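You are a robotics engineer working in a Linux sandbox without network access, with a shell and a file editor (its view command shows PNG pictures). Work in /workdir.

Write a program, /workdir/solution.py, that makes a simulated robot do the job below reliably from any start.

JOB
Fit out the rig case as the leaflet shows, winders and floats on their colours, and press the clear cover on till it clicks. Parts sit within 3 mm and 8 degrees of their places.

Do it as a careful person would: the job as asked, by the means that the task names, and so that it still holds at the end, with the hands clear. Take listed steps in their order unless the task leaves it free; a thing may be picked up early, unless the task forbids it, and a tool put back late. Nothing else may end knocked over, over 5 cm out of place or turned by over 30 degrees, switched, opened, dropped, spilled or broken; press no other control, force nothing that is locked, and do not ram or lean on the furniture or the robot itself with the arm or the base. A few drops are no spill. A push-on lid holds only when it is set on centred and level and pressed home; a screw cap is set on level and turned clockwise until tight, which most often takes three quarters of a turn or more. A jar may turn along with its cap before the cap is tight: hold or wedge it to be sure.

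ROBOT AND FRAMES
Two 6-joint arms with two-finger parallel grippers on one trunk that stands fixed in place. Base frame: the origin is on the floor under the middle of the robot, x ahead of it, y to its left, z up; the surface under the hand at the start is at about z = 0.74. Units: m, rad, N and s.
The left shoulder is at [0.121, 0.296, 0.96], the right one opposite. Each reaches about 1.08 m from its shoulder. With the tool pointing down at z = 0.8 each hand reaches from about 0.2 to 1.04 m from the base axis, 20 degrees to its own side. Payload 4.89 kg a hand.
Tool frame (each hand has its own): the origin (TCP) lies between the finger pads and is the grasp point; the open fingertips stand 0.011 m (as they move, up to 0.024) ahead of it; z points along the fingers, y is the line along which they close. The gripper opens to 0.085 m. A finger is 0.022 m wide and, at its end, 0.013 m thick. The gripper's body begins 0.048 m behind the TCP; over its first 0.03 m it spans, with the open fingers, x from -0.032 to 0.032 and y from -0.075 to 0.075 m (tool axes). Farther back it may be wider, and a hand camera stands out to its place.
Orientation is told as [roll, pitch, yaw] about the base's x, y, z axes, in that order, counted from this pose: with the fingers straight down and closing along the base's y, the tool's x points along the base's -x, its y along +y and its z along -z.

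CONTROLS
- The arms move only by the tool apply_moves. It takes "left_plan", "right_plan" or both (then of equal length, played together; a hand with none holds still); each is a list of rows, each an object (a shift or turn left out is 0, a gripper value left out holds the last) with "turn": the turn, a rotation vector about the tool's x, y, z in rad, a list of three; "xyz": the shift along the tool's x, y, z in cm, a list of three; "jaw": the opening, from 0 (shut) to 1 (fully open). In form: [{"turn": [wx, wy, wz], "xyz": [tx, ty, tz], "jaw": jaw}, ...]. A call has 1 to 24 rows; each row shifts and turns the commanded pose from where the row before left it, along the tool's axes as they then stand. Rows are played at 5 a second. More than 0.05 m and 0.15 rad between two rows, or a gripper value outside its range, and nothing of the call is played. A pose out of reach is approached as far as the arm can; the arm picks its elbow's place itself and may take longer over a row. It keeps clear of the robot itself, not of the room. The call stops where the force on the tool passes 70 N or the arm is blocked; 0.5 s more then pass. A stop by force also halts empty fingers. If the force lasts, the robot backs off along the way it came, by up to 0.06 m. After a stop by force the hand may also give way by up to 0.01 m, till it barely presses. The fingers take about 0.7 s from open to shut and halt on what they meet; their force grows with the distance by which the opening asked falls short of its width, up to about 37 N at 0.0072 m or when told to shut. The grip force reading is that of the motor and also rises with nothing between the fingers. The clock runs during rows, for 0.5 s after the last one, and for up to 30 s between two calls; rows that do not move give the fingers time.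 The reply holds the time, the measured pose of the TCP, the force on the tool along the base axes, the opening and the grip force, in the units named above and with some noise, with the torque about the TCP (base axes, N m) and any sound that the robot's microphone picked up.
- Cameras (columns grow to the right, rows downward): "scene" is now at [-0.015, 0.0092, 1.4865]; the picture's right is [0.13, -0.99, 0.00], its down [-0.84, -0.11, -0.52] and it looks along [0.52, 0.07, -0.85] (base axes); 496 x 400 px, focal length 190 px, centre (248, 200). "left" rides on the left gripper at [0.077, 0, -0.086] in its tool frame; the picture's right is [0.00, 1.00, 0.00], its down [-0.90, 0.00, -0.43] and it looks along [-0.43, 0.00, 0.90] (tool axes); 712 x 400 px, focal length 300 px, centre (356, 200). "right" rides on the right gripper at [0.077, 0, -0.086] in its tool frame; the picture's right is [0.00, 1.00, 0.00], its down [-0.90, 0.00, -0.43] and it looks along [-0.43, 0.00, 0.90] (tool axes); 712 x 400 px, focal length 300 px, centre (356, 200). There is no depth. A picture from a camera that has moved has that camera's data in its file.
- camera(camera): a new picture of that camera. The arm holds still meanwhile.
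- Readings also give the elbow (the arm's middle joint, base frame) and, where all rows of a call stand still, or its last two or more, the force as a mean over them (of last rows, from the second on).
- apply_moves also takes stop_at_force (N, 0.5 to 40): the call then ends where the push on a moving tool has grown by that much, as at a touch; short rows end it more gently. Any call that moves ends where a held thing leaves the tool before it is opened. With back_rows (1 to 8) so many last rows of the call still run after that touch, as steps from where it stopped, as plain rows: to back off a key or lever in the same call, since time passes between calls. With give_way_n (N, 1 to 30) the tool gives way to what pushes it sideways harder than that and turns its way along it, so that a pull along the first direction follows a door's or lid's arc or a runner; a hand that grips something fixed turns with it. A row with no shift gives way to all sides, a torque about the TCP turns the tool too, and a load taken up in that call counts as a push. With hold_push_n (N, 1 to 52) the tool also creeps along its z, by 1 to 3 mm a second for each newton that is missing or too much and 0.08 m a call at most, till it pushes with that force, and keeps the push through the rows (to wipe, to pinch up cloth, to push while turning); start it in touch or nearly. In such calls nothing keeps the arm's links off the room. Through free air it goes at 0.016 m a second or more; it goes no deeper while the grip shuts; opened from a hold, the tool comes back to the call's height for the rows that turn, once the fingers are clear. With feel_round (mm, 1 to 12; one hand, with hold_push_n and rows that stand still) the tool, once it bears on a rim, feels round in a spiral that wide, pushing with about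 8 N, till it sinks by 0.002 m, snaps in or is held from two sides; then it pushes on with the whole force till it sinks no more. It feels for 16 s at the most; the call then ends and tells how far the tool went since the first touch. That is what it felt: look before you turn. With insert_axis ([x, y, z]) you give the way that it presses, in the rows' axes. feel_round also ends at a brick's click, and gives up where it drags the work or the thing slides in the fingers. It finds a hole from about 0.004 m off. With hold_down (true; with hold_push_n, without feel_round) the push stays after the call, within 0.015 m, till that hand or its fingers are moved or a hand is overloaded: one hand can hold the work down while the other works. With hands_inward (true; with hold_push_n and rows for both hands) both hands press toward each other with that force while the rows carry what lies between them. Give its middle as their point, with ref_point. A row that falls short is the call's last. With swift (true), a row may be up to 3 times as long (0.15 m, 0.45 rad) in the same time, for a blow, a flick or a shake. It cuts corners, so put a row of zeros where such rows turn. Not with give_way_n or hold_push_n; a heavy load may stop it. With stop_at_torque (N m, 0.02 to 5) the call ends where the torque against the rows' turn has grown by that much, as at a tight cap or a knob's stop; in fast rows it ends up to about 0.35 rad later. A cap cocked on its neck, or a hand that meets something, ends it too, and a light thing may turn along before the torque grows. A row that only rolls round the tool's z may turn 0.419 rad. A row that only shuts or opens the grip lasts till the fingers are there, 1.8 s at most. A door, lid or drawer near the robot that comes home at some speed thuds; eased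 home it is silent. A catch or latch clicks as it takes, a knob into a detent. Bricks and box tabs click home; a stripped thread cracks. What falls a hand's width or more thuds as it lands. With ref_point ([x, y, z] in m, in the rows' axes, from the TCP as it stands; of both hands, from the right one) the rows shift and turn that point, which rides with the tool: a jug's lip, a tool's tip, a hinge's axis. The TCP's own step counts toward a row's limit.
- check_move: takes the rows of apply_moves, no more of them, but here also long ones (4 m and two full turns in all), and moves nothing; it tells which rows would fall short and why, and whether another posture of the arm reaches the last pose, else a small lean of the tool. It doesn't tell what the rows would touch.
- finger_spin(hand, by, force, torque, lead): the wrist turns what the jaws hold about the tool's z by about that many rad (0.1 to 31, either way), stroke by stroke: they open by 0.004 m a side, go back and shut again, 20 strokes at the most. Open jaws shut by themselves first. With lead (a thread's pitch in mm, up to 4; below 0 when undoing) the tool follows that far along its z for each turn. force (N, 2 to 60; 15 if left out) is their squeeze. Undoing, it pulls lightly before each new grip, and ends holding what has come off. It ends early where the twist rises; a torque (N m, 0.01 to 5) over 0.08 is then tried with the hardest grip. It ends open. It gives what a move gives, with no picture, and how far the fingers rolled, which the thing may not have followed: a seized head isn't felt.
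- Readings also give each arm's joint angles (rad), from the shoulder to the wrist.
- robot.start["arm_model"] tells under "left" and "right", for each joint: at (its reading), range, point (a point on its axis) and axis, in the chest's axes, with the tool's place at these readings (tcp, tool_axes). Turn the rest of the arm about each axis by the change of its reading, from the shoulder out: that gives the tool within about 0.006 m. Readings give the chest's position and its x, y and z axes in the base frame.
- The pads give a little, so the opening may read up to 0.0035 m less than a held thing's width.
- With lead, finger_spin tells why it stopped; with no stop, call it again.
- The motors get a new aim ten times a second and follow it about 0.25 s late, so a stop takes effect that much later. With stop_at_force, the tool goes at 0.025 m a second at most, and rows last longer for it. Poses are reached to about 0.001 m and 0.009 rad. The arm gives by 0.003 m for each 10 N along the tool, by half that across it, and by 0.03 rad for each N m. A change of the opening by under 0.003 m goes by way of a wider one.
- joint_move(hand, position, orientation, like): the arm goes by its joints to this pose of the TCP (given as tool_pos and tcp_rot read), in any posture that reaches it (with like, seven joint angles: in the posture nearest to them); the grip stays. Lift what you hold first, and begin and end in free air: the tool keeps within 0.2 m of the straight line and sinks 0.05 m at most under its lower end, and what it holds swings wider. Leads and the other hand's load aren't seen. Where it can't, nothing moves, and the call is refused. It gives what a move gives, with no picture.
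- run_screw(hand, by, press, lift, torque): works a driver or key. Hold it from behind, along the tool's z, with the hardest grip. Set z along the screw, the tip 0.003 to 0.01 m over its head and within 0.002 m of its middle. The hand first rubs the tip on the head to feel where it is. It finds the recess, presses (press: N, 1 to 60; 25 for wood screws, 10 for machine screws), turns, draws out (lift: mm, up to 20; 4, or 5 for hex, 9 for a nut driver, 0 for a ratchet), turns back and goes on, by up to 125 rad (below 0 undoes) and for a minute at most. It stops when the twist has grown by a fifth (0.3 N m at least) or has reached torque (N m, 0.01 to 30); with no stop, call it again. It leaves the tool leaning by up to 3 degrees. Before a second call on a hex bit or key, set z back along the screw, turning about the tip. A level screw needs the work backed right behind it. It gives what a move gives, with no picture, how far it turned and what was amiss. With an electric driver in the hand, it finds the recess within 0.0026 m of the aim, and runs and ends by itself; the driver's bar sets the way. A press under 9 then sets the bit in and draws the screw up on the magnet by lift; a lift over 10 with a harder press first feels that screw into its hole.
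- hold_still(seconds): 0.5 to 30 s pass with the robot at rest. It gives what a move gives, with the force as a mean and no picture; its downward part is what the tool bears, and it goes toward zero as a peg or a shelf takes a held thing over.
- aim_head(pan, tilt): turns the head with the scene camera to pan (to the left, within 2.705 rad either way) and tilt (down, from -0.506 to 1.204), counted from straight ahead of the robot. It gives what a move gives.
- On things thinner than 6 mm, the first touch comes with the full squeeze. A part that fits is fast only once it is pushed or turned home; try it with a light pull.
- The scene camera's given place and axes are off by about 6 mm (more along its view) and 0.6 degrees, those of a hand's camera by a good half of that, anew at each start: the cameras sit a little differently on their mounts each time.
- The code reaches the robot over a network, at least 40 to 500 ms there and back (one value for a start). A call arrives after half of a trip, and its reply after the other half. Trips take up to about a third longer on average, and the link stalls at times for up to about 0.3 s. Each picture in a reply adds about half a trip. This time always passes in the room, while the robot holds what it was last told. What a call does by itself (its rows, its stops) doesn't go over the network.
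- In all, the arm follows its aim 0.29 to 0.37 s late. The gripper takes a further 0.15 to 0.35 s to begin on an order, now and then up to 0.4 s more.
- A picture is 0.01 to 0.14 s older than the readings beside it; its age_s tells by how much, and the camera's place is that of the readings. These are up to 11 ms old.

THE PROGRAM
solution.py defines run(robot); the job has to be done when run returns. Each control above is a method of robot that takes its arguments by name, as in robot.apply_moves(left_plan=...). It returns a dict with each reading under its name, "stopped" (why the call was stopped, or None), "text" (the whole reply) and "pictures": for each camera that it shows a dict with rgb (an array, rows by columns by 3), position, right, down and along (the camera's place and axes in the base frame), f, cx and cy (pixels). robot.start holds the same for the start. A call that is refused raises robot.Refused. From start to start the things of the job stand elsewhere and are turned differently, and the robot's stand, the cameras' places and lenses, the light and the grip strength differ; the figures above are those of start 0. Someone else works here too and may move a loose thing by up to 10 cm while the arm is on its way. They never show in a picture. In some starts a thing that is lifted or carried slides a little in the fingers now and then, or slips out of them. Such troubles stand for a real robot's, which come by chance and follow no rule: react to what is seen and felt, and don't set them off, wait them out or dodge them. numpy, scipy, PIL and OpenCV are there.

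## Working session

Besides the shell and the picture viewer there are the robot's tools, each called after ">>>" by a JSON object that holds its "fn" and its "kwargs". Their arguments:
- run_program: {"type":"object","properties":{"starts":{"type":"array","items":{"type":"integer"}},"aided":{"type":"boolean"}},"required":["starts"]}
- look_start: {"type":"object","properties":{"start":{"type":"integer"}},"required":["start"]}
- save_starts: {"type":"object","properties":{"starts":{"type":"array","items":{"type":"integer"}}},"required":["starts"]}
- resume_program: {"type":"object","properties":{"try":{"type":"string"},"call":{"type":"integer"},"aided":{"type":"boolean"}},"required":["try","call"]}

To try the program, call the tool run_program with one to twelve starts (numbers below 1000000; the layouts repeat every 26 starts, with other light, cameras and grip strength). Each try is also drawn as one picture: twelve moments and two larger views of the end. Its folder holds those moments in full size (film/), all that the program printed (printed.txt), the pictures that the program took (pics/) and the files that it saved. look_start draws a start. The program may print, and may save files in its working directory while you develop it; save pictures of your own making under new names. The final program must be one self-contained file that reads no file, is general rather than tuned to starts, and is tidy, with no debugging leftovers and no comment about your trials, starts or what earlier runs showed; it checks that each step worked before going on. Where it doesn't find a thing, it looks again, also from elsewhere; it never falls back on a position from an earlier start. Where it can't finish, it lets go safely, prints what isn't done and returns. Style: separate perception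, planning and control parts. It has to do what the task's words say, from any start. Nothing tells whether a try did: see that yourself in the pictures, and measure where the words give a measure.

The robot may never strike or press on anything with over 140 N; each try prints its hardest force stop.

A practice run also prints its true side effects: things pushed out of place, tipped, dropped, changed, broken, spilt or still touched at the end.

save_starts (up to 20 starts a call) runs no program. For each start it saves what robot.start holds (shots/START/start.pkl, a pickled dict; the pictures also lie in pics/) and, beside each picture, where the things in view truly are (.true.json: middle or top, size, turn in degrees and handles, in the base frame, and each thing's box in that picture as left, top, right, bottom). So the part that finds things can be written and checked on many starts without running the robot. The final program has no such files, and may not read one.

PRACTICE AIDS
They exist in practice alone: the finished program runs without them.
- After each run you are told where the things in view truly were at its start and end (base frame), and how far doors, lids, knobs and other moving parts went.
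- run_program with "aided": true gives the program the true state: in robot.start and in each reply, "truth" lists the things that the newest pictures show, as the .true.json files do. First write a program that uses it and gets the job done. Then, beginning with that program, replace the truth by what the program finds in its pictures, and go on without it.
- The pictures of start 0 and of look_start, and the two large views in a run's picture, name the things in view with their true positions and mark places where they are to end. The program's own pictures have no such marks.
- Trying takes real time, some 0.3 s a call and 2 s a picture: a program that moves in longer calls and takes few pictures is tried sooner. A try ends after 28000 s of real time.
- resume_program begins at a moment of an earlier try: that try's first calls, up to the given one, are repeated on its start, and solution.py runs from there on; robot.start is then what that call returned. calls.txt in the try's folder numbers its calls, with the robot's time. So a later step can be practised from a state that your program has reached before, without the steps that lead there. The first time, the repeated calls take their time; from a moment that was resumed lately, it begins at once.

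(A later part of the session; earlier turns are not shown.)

View /workdir/v/a.png

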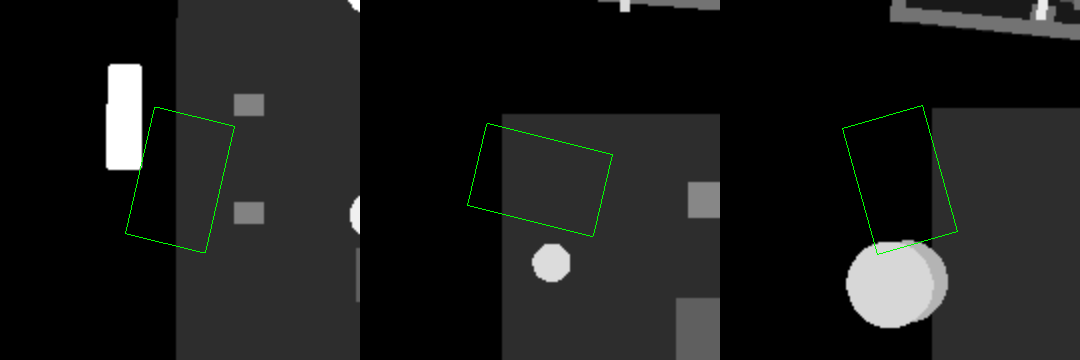

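```bash
cd /workdir && ls && wc -l src/*.py && cat build.sh && ls runs | tail -20
```

```text
build.sh
dev
pics
runs
shots
solution.py
src
start0
tab.py
v
    94 src/a_geometry.py
    62 src/b1_models.py
    73 src/b2_shapes.py
    50 src/b3_places.py
   183 src/c1_camera.py
   119 src/c2_case.py
   172 src/c3_things.py
   292 src/c4_scene.py
    93 src/d_kinematics.py
    75 src/e1_terrain.py
   261 src/e2_grasps.py
   233 src/f_hand.py
   211 src/g_lookout.py
   332 src/h_job.py
  2250 total
#!/bin/bash
cd /workdir
if [ "$1" = final ]; then cat src/*.py | grep -v '#DBG' > solution.py
elif [ "$1" = faults ]; then (cat src/*.py dev/wrap.py; echo "$2"; cat dev/faults.py) > solution.py
else cat src/*.py dev/wrap.py > solution.py; fi
python3 -c "compile(open('solution.py').read(),'s','exec')"; wc -l solution.py
015_start14
015_start22
016_start53
016_start66
016_start67
016_start69
017_start52
017_start54
017_start56
017_start60
017_start71
017_start76
017_start92
017_start95
018_start0
019_start0
020_start29
020_start33
020_start52
020_start92
```

```bash
cd /workdir && cat src/h_job.py
```

```text
# ---------------------------------------------------------------- control: carrying one thing

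FEELING_ROUND = np.vstack([np.zeros((1, 3)), 1.2 * circle(4), 2.3 * circle(8)[[1, 5, 3, 7, 0, 4, 2, 6]]]) * MM


def held_in(tool, thing, grip):
    """The thing's pose in the tool's frame once the fingers have shut on it, which centres it between them."""
    held = tool.inverse() @ thing
    held.p[1] = grip.tool.inverse().p[1]
    return held


class Carry:
    """Carries out a planned transfer of one thing."""

    def __init__(self, lookout, name, transfer):
        self.lookout, self.scene, self.name, self.shape = lookout, lookout.scene, name, SHAPES[name]
        self.transfer, self.hand = transfer, lookout.hands[transfer.hand]
        self.held = transfer.grip.tool.inverse()
        self.bottomed = False

    def take(self):
        """Grip the thing and lift it."""
        scene, hand, name, stance = self.scene, self.hand, self.name, self.transfer.take
        if not hand.travel(stance.tool):
            raise Setback("there is no way to it")
        score, pose = scene.refit(name, [hand.look()], scene.poses[name], NEAR)
        note("confirm", name, score, pose)  #DBG
        if score < 0.55 * SURE[self.shape.kind]:
            raise Setback("it isn't where it was")
        free = hand.descend(stance.tool.shifted(0.024 * UP), 4, 4 * MM)
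        if free:
            hand.line_up(stance.tool, 0.8 * MM)
            free = hand.lower(stance.tool.p[2], 3, 2 * MM)
        if not free and hand.tool.p[2] > stance.tool.p[2] + 2 * MM:
            print("   touched", (hand.tool.p - stance.tool.p) * 1000)  #DBG
            raise Obstruction("the fingers touched something on the way down", hand.name, stance.tool)
        if self.transfer.grip.feel:
            self.feel_down()
        hand.set_opening(0)
        self.held = held_in(hand.tool, stance.thing, self.transfer.grip)
        print("   width", hand.opening, self.transfer.grip.width, hand.read("gripper_force"))  #DBG
        self.check_width()
        note("gripped", name, 0, hand.tool @ self.held)  #DBG
        hand.load, hand.load_width = self.held.outward(bulk(name)), self.transfer.grip.width
        hand.rise()

    def feel_down(self):
        """Touch what the thing lies on, and rise by as much as the fingertips advance when they shut."""
        hand, stance, grip = self.hand, self.transfer.take, self.transfer.grip
        advance = fingertip_lead(grip.width) - fingertip_lead(stance.opening)
        free = hand.lower(stance.tool.p[2] - grip.feel - advance, 2.5, 0.8 * MM)
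        print("   felt", free, (hand.tool.p - stance.tool.p) * 1000, advance * 1000, hand.read("force"))  #DBG
        hand.lift(np.clip(stance.tool.p[2] - 1.5 * MM - hand.tool.p[2], 0, advance - 0.3 * MM))

    def pass_on(self):
        """Hand the thing over to the other hand, and have that bring it into its place."""
        giver, give, transfer = self.hand, self.transfer.leave, self.transfer.follows
        taker, take = self.lookout.hands[transfer.hand], transfer.take
        taker.set_opening(take.opening)
        if not giver.travel(give.thing @ self.held.inverse()):
            raise Setback("there is no way to the other hand", giver.name, give.tool)
        pose = giver.tool @ self.held @ give.thing.inverse() @ take.thing
        goal = pose @ transfer.grip.tool
        if not taker.travel(goal.shifted(-0.05 * goal.axis)):
            raise Setback("the other hand can't get to it", taker.name, take.tool)
        note("meeting", self.name, 0, pose); taker.look()  #DBG
        try:
            taker.shift(taker.tool.step_to(goal.shifted(-0.03 * goal.axis)))
            if not taker.move(straight(taker.aim.pose, goal.p - taker.tool.p, 4 * MM), 1, stop_at_force=4):
                raise Setback("the other hand touched it too soon")
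            held = held_in(taker.tool, pose, transfer.grip)
            taker.set_opening(0)
            print("   handover", taker.opening, taker.read("force"), giver.read("force"))  #DBG
            if abs(taker.opening - transfer.grip.width) > 2 * MM:
                raise Setback("the other hand didn't get hold of it")
        except Setback:
            taker.back_off(take.opening)
            raise
        self.transfer, self.hand, self.held = transfer, taker, held
        taker.load, taker.load_width = held.outward(bulk(self.name)), transfer.grip.width
        giver.back_off(give.opening)
        self.lookout.use(taker)
        self.insert()

    def check_width(self):
        """Make sure that the fingers have the right thing; the sinkers are told apart by their width."""
        scene, width = self.scene, self.hand.opening
        if self.name in SINKERS and self.transfer.grip.width == self.shape.size[0]:
            for other in set(SINKERS) - scene.seated:
                if abs(width - SHAPES[other].size[0]) < MM:
                    scene.felt.add(other)
                    scene.relabel(self.name, other, scene.poses[self.name])
        if abs(width - self.transfer.grip.width) > (4 if self.transfer.grip.feel else 2) * MM:
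            self.hand.let_go(self.transfer.take.opening)
            raise Setback("the grip had the wrong width", self.hand.name, self.transfer.take.tool)

    def leave(self, stance):
        self.scene.poses[self.name] = self.hand.tool @ self.held
        self.hand.let_go(stance.opening)

    def set_down(self):
        """Leave the thing on a free spot."""
        hand, stance = self.hand, self.transfer.leave
        goal = stance.thing @ self.held.inverse()
        if not hand.travel(goal):
            raise Setback("there is no way to the free spot")
        free = hand.descend(goal.shifted(-1.5 * MM * UP), 2, 0.8 * MM)
        print("   set down", free, (hand.tool.p - goal.p) * 1000)  #DBG
        self.leave(stance)

    def put_back(self):
        """Leave the thing where it was taken, or else right below the hand."""
        hand, stance = self.lookout.use(self.hand), self.transfer.home
        goal = stance.thing @ self.held.inverse()
        if hand.travel(goal):
            self.thread(goal, 0.018, np.eye(3))
        else:
            hand.lower(TABLE, 3, 2 * MM)
        self.leave(stance)

    def thread(self, goal, depth, axes, beyond=3 * MM):
        """Lower the thing into a holder this deep; where it lands on the rim, feel round for the way in."""
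        hand, stops, offsets = self.hand, [], list(FEELING_ROUND @ axes.T)
        while offsets and len(stops) < 18:
            target = goal.shifted(offsets[0])
            hand.line_up(target)
            free = hand.lower(goal.p[2] - beyond, 5, 1.2 * MM)
            miss = hand.tool.p - target.p
            print("   thread", free, offsets[0] * 1000, miss * 1000, hand.read("force"))  #DBG
            stops.append(miss[2])
            repeats = 5 if self.shape.kind == "divider" else 2
            slid = len(stops) >= repeats and np.ptp(stops[-repeats:]) < MM and miss[2] < depth - 3 * MM
            if free or slid or miss[2] < 2.8 * MM:
                self.bottomed = free or miss[2] < 2.8 * MM
                return True
            if np.hypot(*miss[:2]) < 0.7 * MM or len(stops) > 2:
                offsets.pop(0)
            hand.lift(2.5 * MM)
        return False

    def insert(self):
        """Bring the thing into its place in the case, and leave it there."""
        scene, hand, name, stance = self.scene, self.hand, self.name, self.transfer.leave
        place, fall = scene.case.inverse() @ stance.thing, SHORT_FALL.get(name, 0)
        depth = SEAT_DEPTH[self.shape.kind] - fall
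        aside = [0, -3 * MM * (name == "short divider"), depth + 5 * MM]
        goal = lambda shift=0: scene.case @ place.shifted(shift) @ self.held.inverse()
        for _ in range(3):
            if not hand.travel(goal()):
                raise Setback("there is no way to the case")
            if self.case_stays():
                if not hand.descend(goal(aside), 4, 3 * MM):
                    hand.lift(3 * MM)
                if self.case_stays():
                    break
        else:
            raise Setback("the case doesn't stay put")
        if not self.thread(goal(), depth, scene.case.R, 0 if fall else 3 * MM):
            raise Setback("it doesn't go into its place")
        if name == "cover":
            self.press_home(goal())
        self.leave(stance)

    def case_stays(self):
        """Look at the case, which is loose; False if it has been moved."""
        pose, before = self.hand.tool @ self.held, self.scene.case.outward(CASE_BLOCK)
        note("held", self.name, 0, pose)  #DBG
        self.lookout.track_case(self.hand.look(), [pose.outward(points) for points, _ in self.shape.pieces])
        return np.abs(self.scene.case.outward(CASE_BLOCK) - before).max() < 6 * MM

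    def press_home(self, goal):
        hand = self.hand
        for force in (32, 40):
            hand.lower(goal.p[2] - 0.015, force, MM)
            print("   pressed", force, (hand.tool.p - goal.p) * 1000, hand.sounds[-3:])  #DBG
            if any("snap" in sound or "click" in sound for sound in hand.sounds[-4:]):
                return
        raise NoClick("it doesn't click")


# ---------------------------------------------------------------- control: the job

class Job:
    def __init__(self, robot):
        readings = dict(robot.start)
        self.hands = {name: Hand(robot, name, readings) for name in HANDS}
        self.lookout = Lookout(self.hands)
        self.scene = self.lookout.scene
        self.shunned = []

    def planner(self, name, without=()):
        planner = Planner({hand.name: hand.arm for hand in self.lookout.ready_hands()}, self.scene, name, without)
        planner.refused += self.shunned
        return planner

    def checked(self, planner, plan):
        """The first transfer of this planning function that the robot itself finds within reach, or None."""
        for _ in range(14):
            transfer = plan()
            if transfer is None:
                break
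            hand = self.lookout.use(self.hands[transfer.hand])
            hand.set_opening(transfer.take.opening)
            short = [stance.tool for stance in (transfer.take, transfer.leave) if not hand.can_reach(stance.tool)]
            print("   plan", transfer.hand, round(transfer.cost, 1), transfer.grip.cost, "refused", len(short))  #DBG
            if not short:
                return transfer
            planner.refused += [(hand.name, tool) for tool in short]
        return None

    def carry_out(self, name, transfer, ending):
        """Take the thing and end with this step. After a setback the hand is left empty and clear."""
        carry = Carry(self.lookout, name, transfer)
        try:
            try:
                carry.take()
                ending(carry)
            except Setback:
                if carry.hand.holding:
                    carry.put_back()
                raise
        finally:
            hand = carry.hand
            if hand.load_width:
                note("lost", name, 0, hand.tool)  #DBG
                pose = hand.tool @ carry.held
                self.scene.poses[name] = Pose([*pose.p[:2], TABLE + 0.02], pose.R)
                hand.let_go(hand.opening + 0.008)
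        return carry

    def make_room(self, name):
        """Move a loose neighbour away that keeps the fingers from this thing; False if there is none."""
        scene, start = self.scene, self.scene.poses[name]
        gaps = {other: np.linalg.norm(pose.p - start.p) for other, pose in scene.poses.items()
                if other != name and other not in scene.seated and SHAPES[other].round}
        for other in sorted(gaps, key=gaps.get):
            if gaps[other] < 0.08 + SHAPES[name].reach and self.planner(name, [other]).can_take(start) and self.lookout.locate(other):
                planner = self.planner(other)
                transfer = self.checked(planner, lambda: planner.stopover(scene.poses[other], scene.seat(other), start.p))
                if transfer is not None:
                    print("   moving aside", other)  #DBG
                    self.carry_out(other, transfer, Carry.set_down)
                    return True
        return False

    def advance(self, name):
        """Bring a thing that has just been seen one step nearer to its place; False if there is no way."""
        scene, planner = self.scene, self.planner(name)
        start, seat = scene.poses[name], scene.seat(name).shifted(SHORT_FALL.get(name, 0) * UP)
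        transfer = self.checked(planner, lambda: planner.transfer(start, [seat]))
        if transfer is None and name in HOLDERS:
            transfer = self.checked(planner, lambda: planner.handover(start, seat))
        if transfer is not None:
            carry = self.carry_out(name, transfer, Carry.pass_on if transfer.follows else Carry.insert)
            self.check_seats([name], [carry.hand.look()], wary=not carry.bottomed)
            return True
        transfer = self.checked(planner, lambda: planner.stopover(start, seat)) if SHAPES[name].round else None
        if transfer is not None:
            self.carry_out(name, transfer, Carry.set_down)
            return True
        return self.make_room(name)

    def check_seats(self, names, views, wary=False):
        """Count as seated those of these things that the views, or else a closer look, find in their places."""
        scene = self.scene
        self.lookout.track_case(views[-1])
        for name in names:
            scene.seated.add(name)
            scene.move_case(scene.case)
            doubtful = wary or not scene.shows_seated(name, views)
            if doubtful and self.lookout.locate(name) and not scene.at_seat(name, scene.poses[name]):
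                print(f"{name}: it isn't in its place")
                scene.seated.remove(name)
            scene.move_case(scene.case)

    def fit_part(self, name):
        """Go on with one thing till it sits in its place or nothing more can be done about it."""
        scene = self.scene
        self.shunned = []
        for _ in range(9):
            try:
                if name in scene.seated:
                    return
                if not self.lookout.locate(name):
                    print(f"{name}: it can't be found")
                    return
                if name != "cover" and scene.at_seat(name, scene.poses[name]):
                    scene.seated.add(name)
                elif not self.advance(name):
                    print(f"{name}: the fingers can't get at it")
                    if not self.shunned:
                        return
                    self.shunned = []
            except Setback as setback:
                print(f"{name}: {setback}")
                if isinstance(setback, NoClick):
                    return
                if setback.tool is not None:
                    self.shunned.append((setback.hand, setback.tool))
                if isinstance(setback, Obstruction):
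                    point = setback.tool.p
                    self.lookout.find_loose(self.lookout.survey(point, 0.14), point, 0.14)

    def do(self):
        scene, parts = self.scene, [name for name in SHAPES if name != "cover"]
        if not self.lookout.get_bearings():
            return
        for name, pose in self.scene.poses.items(): note("survey", name, 0, pose)  #DBG
        for _ in range(3):
            for name in parts:
                self.fit_part(name)
            views = self.lookout.case_views(self.lookout.ready_hands()[0], CALIBRATION_VIEWS[::2])
            if views:
                self.check_seats([name for name in parts if name in scene.seated], views)
            if scene.seated.issuperset(parts):
                self.fit_part("cover")
            if "cover" in scene.seated:
                return


def run(robot):
    job = Job(robot)
    try:
        job.do()
        job.lookout.hand.park()
    except (Setback, robot.Refused) as trouble:
        print(f"Gave up: {trouble}")
    undone = [name for name in SHAPES if name not in job.scene.seated]
    print("Not in place: " + ", ".join(undone) if undone else "The rig case is fitted out and closed.")
```

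```bash
cd /workdir && cat src/f_hand.py src/g_lookout.py
```

```text
# ---------------------------------------------------------------- control: one hand

TRAVEL_HEIGHT = TABLE + 0.092
MOST_ROWS = 24


class Setback(Exception):
    """A step didn't work out; the job looks again and goes on from what it finds.

    It may name the hand and the tool pose that didn't serve."""

    def __init__(self, why, hand=None, tool=None):
        super().__init__(why)
        self.hand, self.tool = hand, tool


class Shortfall(Setback):
    """The arm didn't get as far as it was told to."""


class Obstruction(Setback):
    """The fingers met something that wasn't known to be there."""


class NoClick(Setback):
    """The cover was pressed on and didn't snap."""


def rows_through(start, poses):
    """The rows that lead the tool from the start through these poses."""
    steps = [a.inverse() @ b for a, b in zip([start] + poses, poses)]
    return [{"xyz": (100 * step.p).tolist(), "turn": turn_vector(step.R).tolist()} for step in steps]


def straight(start, shift, step):
    count = max(1, int(np.ceil(np.linalg.norm(shift) / step)))
    return [start.shifted(shift * (k + 1) / count) for k in range(count)]


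class Aim:
    """The pose that the robot is told to hold. The arm misses it a little, so it is estimated (Kalman)."""

    def __init__(self, tool):
        self.pose, self.spread = tool, np.diag([1 * MM] * 3 + [0.003] * 3) ** 2

    def move(self, pose):
        """Rows are relative, so an error in the turn carries over into the place."""
        carry = np.eye(6)
        carry[:3, 3:] = np.cross(pose.p - self.pose.p, np.eye(3))
        self.pose = pose
        self.spread = carry @ self.spread @ carry.T + np.diag([0.05 * MM] * 3 + [1e-4] * 3) ** 2

    def halt(self, tool, way):
        """A touch ended a straight move along this way where the tool now is."""
        self.move(self.pose.shifted(way * np.dot(tool.p - self.pose.p, way)))
        self.spread[:3, :3] += np.outer(way, way) * MM ** 2

    def observe(self, tool, scatter):
        miss = self.pose.step_to(tool)
        if np.linalg.norm(miss[:3]) > 6 * MM or np.linalg.norm(miss[3:]) > 0.03:
            self.spread = self.spread + np.diag([5 * MM] * 3 + [0.02] * 3) ** 2
        gain = self.spread @ np.linalg.inv(self.spread + np.diag([scatter] * 3 + [0.0025] * 3) ** 2)
        self.pose = self.pose.nudged(gain @ miss)
        self.spread = self.spread - gain @ self.spread


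class Hand:
    """An arm with its gripper and camera. The hands share one dict of the latest readings."""

    def __init__(self, robot, name, readings):
        self.robot, self.name, self.readings = robot, name, readings
        chest = Pose(readings["chest position"], np.array(readings["chest axes"]).T)
        self.arm = Kinematics(readings["arm_model"][name], chest)
        self.camera = Camera(readings["pictures"][name], self.tool)
        self.side = 1 if name == "left" else -1
        self.aim = Aim(self.tool)
        self.load, self.load_width = np.zeros((0, 3)), 0.0
        self.sounds = []
        self.parked = False

    def read(self, what):
        return np.array(self.readings[f"{self.name}_{what}"])

    @property
    def tool(self):
        return Pose(self.read("tool_pos"), Rotation.from_euler("xyz", self.read("tcp_rot")).as_matrix() @ TOOL_DOWN)

    @property
    def opening(self):
        return float(self.read("gripper_width"))

    @property
    def holding(self):
        return self.opening > 0.6 * self.load_width > 0

    def look(self):
        return View(self.robot.camera(camera=self.name)["pictures"][self.name], self.camera, self.tool, self.opening)

    def play(self, rows, **options):
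        """Play the rows; returns why the robot stopped short, if it did."""
        self.parked = False
        for first in range(0, len(rows), MOST_ROWS):
            reply = self.robot.apply_moves(**{f"{self.name}_plan": rows[first:first + MOST_ROWS]}, **options)
            self.readings.update(reply)
            self.sounds.append(str(reply.get("heard")))
            if reply["stopped"] or "out of reach" in reply["text"]:
                return reply["stopped"] or "out of reach"
        return None

    def move(self, poses, rest, **options):
        """Lead the tool through the poses; False if a touch that was asked for ended that."""
        start = self.aim.pose
        stopped = self.play(rows_through(start, poses) + [{}] * rest, **options)
        if not stopped:
            self.aim.move(poses[-1])
            self.aim.observe(self.tool, 0.6 * MM + 0.025 * np.linalg.norm(poses[-1].p - ([start] + poses)[-2].p))
        elif "as much as was asked" in stopped:
            self.aim.halt(self.tool, unit(poses[-1].p - start.p))
        else:
            self.aim = Aim(self.tool)
        if self.load_width and (not self.holding or "left the tool" in (stopped or "")):
            raise Setback("it slipped out of the fingers")
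        if stopped == "out of reach":
            raise Shortfall(f"the {self.name} arm fell short of its way")
        if stopped and "as much as was asked" not in stopped:
            raise Setback(f"the {self.name} hand was stopped on its way")
        return not stopped

    def shift(self, step):
        """Make a short move through free air: a shift and a turn."""
        count = int(max(np.linalg.norm(step[:3]) / 0.008, np.linalg.norm(step[3:]) / 0.05)) + 1
        self.move([self.aim.pose.nudged(step * (k + 1) / count) for k in range(count)], 1)

    def line_up(self, goal, tolerance=0.4 * MM):
        """Bring the tool exactly over the goal, going by its readings."""
        for _ in range(3):
            miss = self.tool.step_to(goal) * [1, 1, 0, 1, 1, 1]
            if np.linalg.norm(miss[:3]) < tolerance and abs(miss[5]) < 8 * tolerance and np.linalg.norm(miss[3:]) < 0.015:
                return
            self.shift(miss)

    def lower(self, height, force, step):
        """Go straight down to this height, ever slower; False if a touch ended that."""
        poses, drop = [self.aim.pose], self.aim.pose.p[2] - height
        while drop > 0.1 * MM:
            row = min(drop, np.clip((drop - 0.015) / 4, step, 5 * MM))
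            poses.append(poses[-1].shifted(-row * UP))
            drop -= row
        return len(poses) == 1 or self.move(poses[1:], 0, stop_at_force=force)

    def descend(self, goal, force, step):
        """Go over the goal and down to it; False if a touch ended that."""
        miss = self.aim.pose.step_to(goal) * [1, 1, 0, 1, 1, 1]
        if np.linalg.norm(miss[:3]) > 0.5 * MM or np.linalg.norm(miss[3:]) > 0.005:
            self.shift(miss)
        return self.lower(goal.p[2], force, step)

    def lift(self, height):
        self.shift(np.r_[height * UP, 0, 0, 0])

    def back_off(self, opening):
        """Open the fingers and draw them back the way they point."""
        self.load, self.load_width = np.zeros((0, 3)), 0.0
        self.set_opening(opening)
        self.move(straight(self.aim.pose, -0.07 * self.tool.axis, 0.012), 0)

    def set_opening(self, opening):
        self.play([{"jaw": float(np.clip(opening / FULL_OPENING, 0, 1))}, {}])

    def let_go(self, opening):
        self.load, self.load_width = np.zeros((0, 3)), 0.0
        self.set_opening(opening)
        self.rise()

    def raised(self, pose):
        """The pose, lifted if need be till hand and load pass over everything."""
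        lowest = pose.outward(np.vstack([hand_corners(0.02), self.load]))[:, 2].min()
        return pose.shifted(max(0.0, TRAVEL_HEIGHT - lowest) * UP)

    def rise(self):
        shift = self.raised(self.aim.pose).p - self.aim.pose.p
        if shift[2] > 3 * MM:
            self.move(straight(self.aim.pose, shift, 0.012), 0)

    def route(self, waypoints):
        """Poses at travel height from where the hand is over each of the waypoints; gently with a load."""
        poses, joints = [self.raised(self.aim.pose)], self.read("joint angles")[self.arm.live]
        for waypoint in map(self.raised, waypoints):
            poses += map(self.raised, self.arm.path(poses[-1], joints, waypoint, 0.028 if self.load_width else 0.045))
            joints = self.arm.inverse([waypoint])[0][0]
        return poses

    def in_reach(self, poses):
        """Whether the robot itself finds these poses within reach, in this order."""
        picked = np.unique(np.linspace(0, len(poses) - 1, MOST_ROWS).round().astype(int))
        rows = rows_through(self.aim.pose, [poses[k] for k in picked])
        try:
            return "every row is in reach" in self.robot.check_move(**{f"{self.name}_plan": rows})["text"]
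        except self.robot.Refused:
            return False

    def ways_to(self, goal):
        """Checked routes to over the goal: straight, or else bent away from the robot."""
        if self.arm.inverse([self.raised(goal)])[1][0] < 0.03:
            return
        middle = (self.tool.p + goal.p) / 2
        detour = Pose([max(middle[0], 0.42), middle[1], max(middle[2], 0.9)], TOOL_DOWN)
        outward = self.tool.shifted([0.1, 0, 0])
        for waypoints in ([goal], [detour, goal], [outward, detour, goal]):
            poses = self.route(waypoints)
            yield poses[1:] if self.in_reach(poses + [goal.shifted([-2 * MM, 0, -3 * MM])]) else None

    def can_reach(self, goal):
        return any(self.ways_to(goal))

    def travel(self, goal):
        """Go up and across to over the goal; False if there is no way."""
        for tried in range(3):
            try:
                self.rise()
                poses = next(filter(None, itertools.islice(self.ways_to(goal), tried, None)), None)
                if poses is not None:
                    self.move(poses, 2)
                return poses is not None
            except Shortfall:
                pass
        return False

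    def park(self):
        if not self.parked:
            self.parked = self.travel(Pose([0.4, 0.38 * self.side, 1.4], TOOL_DOWN))


# ---------------------------------------------------------------- control: looking round

LOOK_DOWN = 0.44
OVERVIEWS = ((0.5, 0.22, 0.25), (0.42, 0.15, LOOK_DOWN), (0.45, 0.45, 0.3))
CALIBRATION_VIEWS = ((0.0, 0.3, 0.0), (1.5, 0.1, 0.06), (1.5, 0.2, -0.08), (0.0, 0.0, 0.08),
                     (-1.5, 0.2, 0.08), (-1.5, 0.0, -0.06))
SURE = {"winder": 0.55, "tub": 0.55, "float": 0.44, "sinker": 0.42, "divider": 0.45, "cover": 0.45}


def leaning(yaw, pitch):
    return yawed(yaw) @ turn([0, pitch, 0]) @ TOOL_DOWN


def camera_at(hand, place, axes):
    """The tool pose with these axes that brings the hand's camera to this place."""
    return Pose(place - axes @ hand.camera.mount.p, axes)


class Lookout:
    """Takes the hand cameras round and keeps the scene up to date."""

    def __init__(self, hands):
        self.hands, self.scene = hands, Scene()
        self.calibrated = {}
        self.hand = hands["right"]

    def use(self, hand):
        """Make this the working hand; the other one gets out of its way."""
        for other in self.hands.values():
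            if other is not hand:
                other.park()
        self.hand = hand
        return hand

    def view_from(self, hand, poses):
        """A list with the view from the first of these poses that the hand gets to, or an empty one."""
        for pose in list(itertools.compress(poses, hand.arm.inverse(poses)[1] > 0.1))[:8]:
            if self.use(hand).travel(pose):
                return [hand.look()]
        return []

    def ready_hands(self):
        return sorted(self.calibrated.values(), key=lambda hand: hand is not self.hand)

    def overview(self, hand, stations):
        return [view for x, y, pitch in stations for view in
                self.view_from(hand, [camera_at(hand, [x, y * hand.side, TABLE + 0.51], leaning(0, pitch))])]

    def case_views(self, hand, stations=CALIBRATION_VIEWS):
        """Views of the case from all round."""
        case, views = self.scene.case, []
        for yaw, pitch, aside in stations:
            poses = []
            for spin in (0, 0.4, -0.4):
                axes = leaning(wrap(2 * case.yaw + np.pi) / 2 + yaw + spin, pitch)
                right, down, along = (axes @ hand.camera.mount.R).T
                poses.append(camera_at(hand, case.p - 0.22 * along + 0.04 * down + aside * right, axes))
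            views += self.view_from(hand, poses)
        return views

    def calibrate(self, hand):
        """Refine the hand camera's mount and white balance on the empty case, and read its colours."""
        scene = self.scene
        for _ in range(3):
            views = self.case_views(hand)
            if len(views) < 4:
                return
            case, score = fit_mount(views, scene.case.p)
            print("calibrated", hand.name, len(views), round(score, 2))  #DBG
            if score > 0.75:
                hand.camera.gains = white_balance(views, case)
                scene.case, scene.seats = case, seats(*read_colours(views, case))
                self.calibrated[hand.name] = hand
                return
            scene.case = spot_case(views[-2:], *around(case.p, 0.13), (-8 * MM, 0, 8 * MM))
            hand.camera.mount = hand.camera.given

    def get_bearings(self):
        """Find the case and the board, calibrate the cameras, and survey the table."""
        scene, overviews = self.scene, []
        for stations in (OVERVIEWS[:2], OVERVIEWS[2:]):
            for hand in (self.hands["right"], self.hands["left"]):
                views = self.overview(hand, stations)
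                overviews += views
                if scene.case is None:
                    fits = [fit_case([view], [spot_case([view], *WORK_AREA)])[::-1] for view in views]
                    print("case", [round(f[0], 2) for f in fits])  #DBG
                    score, case = best_of(fits)
                    scene.case = case if score > 0.4 else None
                if scene.case is not None and hand.name not in self.calibrated:
                    self.calibrate(hand)
            scene.board = find_board(overviews) if self.calibrated else None
            if scene.board is not None:
                break
        else:
            return False
        views = self.survey(scene.board.p, 0.3)
        scene.leaflet = find_leaflet(overviews + views, scene.board)
        scene.assign(["cover"], scene.search(overviews, ["cover"], *WORK_AREA))
        for name, place in HOLDERS.items():
            scene.assign([name], [(*scene.refit(name, views, scene.board @ Pose(place)), name)])
        self.find_loose(views, scene.board.p, 0.32)
        return True

    def find_loose(self, views, middle, radius):
        """Look anew for all round parts that were last seen within this radius, or not at all."""
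        scene = self.scene
        for kinds in (("winder", "tub"), ("float",), ("sinker",)):
            names = [name for name in SHAPES if SHAPES[name].kind in kinds and name not in scene.seated
                     and (name not in scene.poses or np.abs(scene.poses[name].p - middle)[:2].max() < radius - 0.02)]
            scene.assign(names, scene.search(views, names, *around(middle, radius)))

    def survey(self, middle, radius):
        """Views from straight above that cover this radius round a point."""
        spread = radius - 0.13
        offsets = ((-0.45, 0.75), (0.4, 0.75), (1.0, 0.6), (1.0, -0.7), (0.4, -0.85), (-0.45, -0.85))
        if spread < 0.05:
            spread, offsets = 0.06, ((-0.5, 1.0), (1.0, 0.0), (-0.5, -1.0))
        views = []
        for offset in offsets:
            x, y = middle[:2] + spread * np.array(offset)
            for hand in self.ready_hands():
                place = [max(x, 0.27), y, TABLE + 0.36]
                taken = self.view_from(hand, [camera_at(hand, place, leaning(yaw, LOOK_DOWN)) for yaw in (0, 0.6, -0.6)])
                views += taken
                if taken:
                    break
        return views

    def close_views(self, point, facings, height):
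        """Views from close over the point, taken from well apart and near these yaws."""
        for hand in self.ready_hands():
            views = []
            for facing in facings:
                yaws = sorted(np.arange(-np.pi, np.pi, np.pi / 8), key=lambda yaw: abs(wrap(yaw - facing)))
                poses = [Pose([point[0] + ahead, point[1], height], leaning(yaw, 0))
                         for ahead in (0, 0.025, 0.05) for yaw in yaws]
                views += self.view_from(hand, [pose for pose in poses if all(
                    angle_between(pose.R[:, 0], view.tool.R[:, 0]) > 1.1 for view in views)])
            if len(views) == len(facings):
                return views
        return []

    def examine(self, name, guess, wary=True):
        """Look closely for the thing near this pose; True if it is there."""
        scene, shape = self.scene, SHAPES[name]
        facing, apart = (0.0, 0.7) if shape.round else (wrap(2 * guess.yaw) / 2, 1.0)
        height = max(TABLE + 0.125, guess.outward(shape.points)[:, 2].max() + 0.075)
        views = self.close_views(guess.p, (facing - apart, facing + apart), height)
        if views and scene.off_board(guess.p) < 0.02:
            scene.track_board(views)
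        if views and scene.in_case(guess.p, 0.05):
            self.track_case(views[-1])
        score, pose = scene.fit_closely(name, views, guess)
        note("examine", name, score, pose)  #DBG
        if score < SURE[shape.kind]:
            return False
        if wary and name in SINKERS and name not in scene.felt:
            for other in set(SINKERS) - {name, *scene.seated, *scene.felt}:
                rival, place = scene.fit_round(other, scene.sights(views, pose.p, [name, other]), pose.p, closely=True)
                note("rival", other, rival, place)  #DBG
                if rival > score + 0.07 and np.linalg.norm(place.p - pose.p) < 0.008:
                    scene.relabel(name, other, place)
                    return name in scene.poses and self.examine(name, scene.poses.pop(name), wary=False)
        scene.poses[name] = pose
        scene.refresh(views, pose.p, name)
        return True

    def sightings(self, name, last):
        """Lists of fits of a missing thing, from ever farther round where it was last."""
        scene = self.scene

        def surveyed(middle, radius):
            return scene.search(self.survey(middle, radius), [name], *around(middle, radius))

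        def in_case():
            views = self.case_views(self.ready_hands()[0], CALIBRATION_VIEWS[:5])
            return scene.search_case(views, name) if views and SHAPES[name].round and self.track_case(views[0]) else []

        near_case = last is not None and scene.in_case(last.p, 0.06)
        if last is not None:
            yield surveyed(last.p, 0.14) + (in_case() if near_case else [])
        yield surveyed(scene.board.p, 0.32)
        yield surveyed(scene.case.p, 0.32) + ([] if near_case else in_case())

    def locate(self, name):
        """Find the thing where it was last seen, else nearby, else anywhere; True if it is found."""
        last = self.scene.poses.pop(name, None)
        if last is not None and self.examine(name, last):
            return True
        for fits in self.sightings(name, last):
            for score, pose, _ in ranked(fits)[:3]:
                note("sighted", name, score, pose)  #DBG
                if score > 0.8 * FOUND[SHAPES[name].kind] and self.examine(name, pose):
                    return True
        return False

    def track_case(self, view, hidden=()):
        """Update the case's pose from a view; False if the view doesn't show it well enough."""
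        scene = self.scene
        bodies = scene.bodies() + list(hidden)
        case, score = fit_case([view], [scene.case], bodies)
        if score < 0.6:
            case, score = max((case, score), fit_case([view], [spot_case([view], *around(case.p, 0.13))], hidden),
                              key=lambda fit: fit[1])
        note("case", "case", score, case)  #DBG
        if score > 0.45:
            scene.move_case(case)
        return score > 0.45
```

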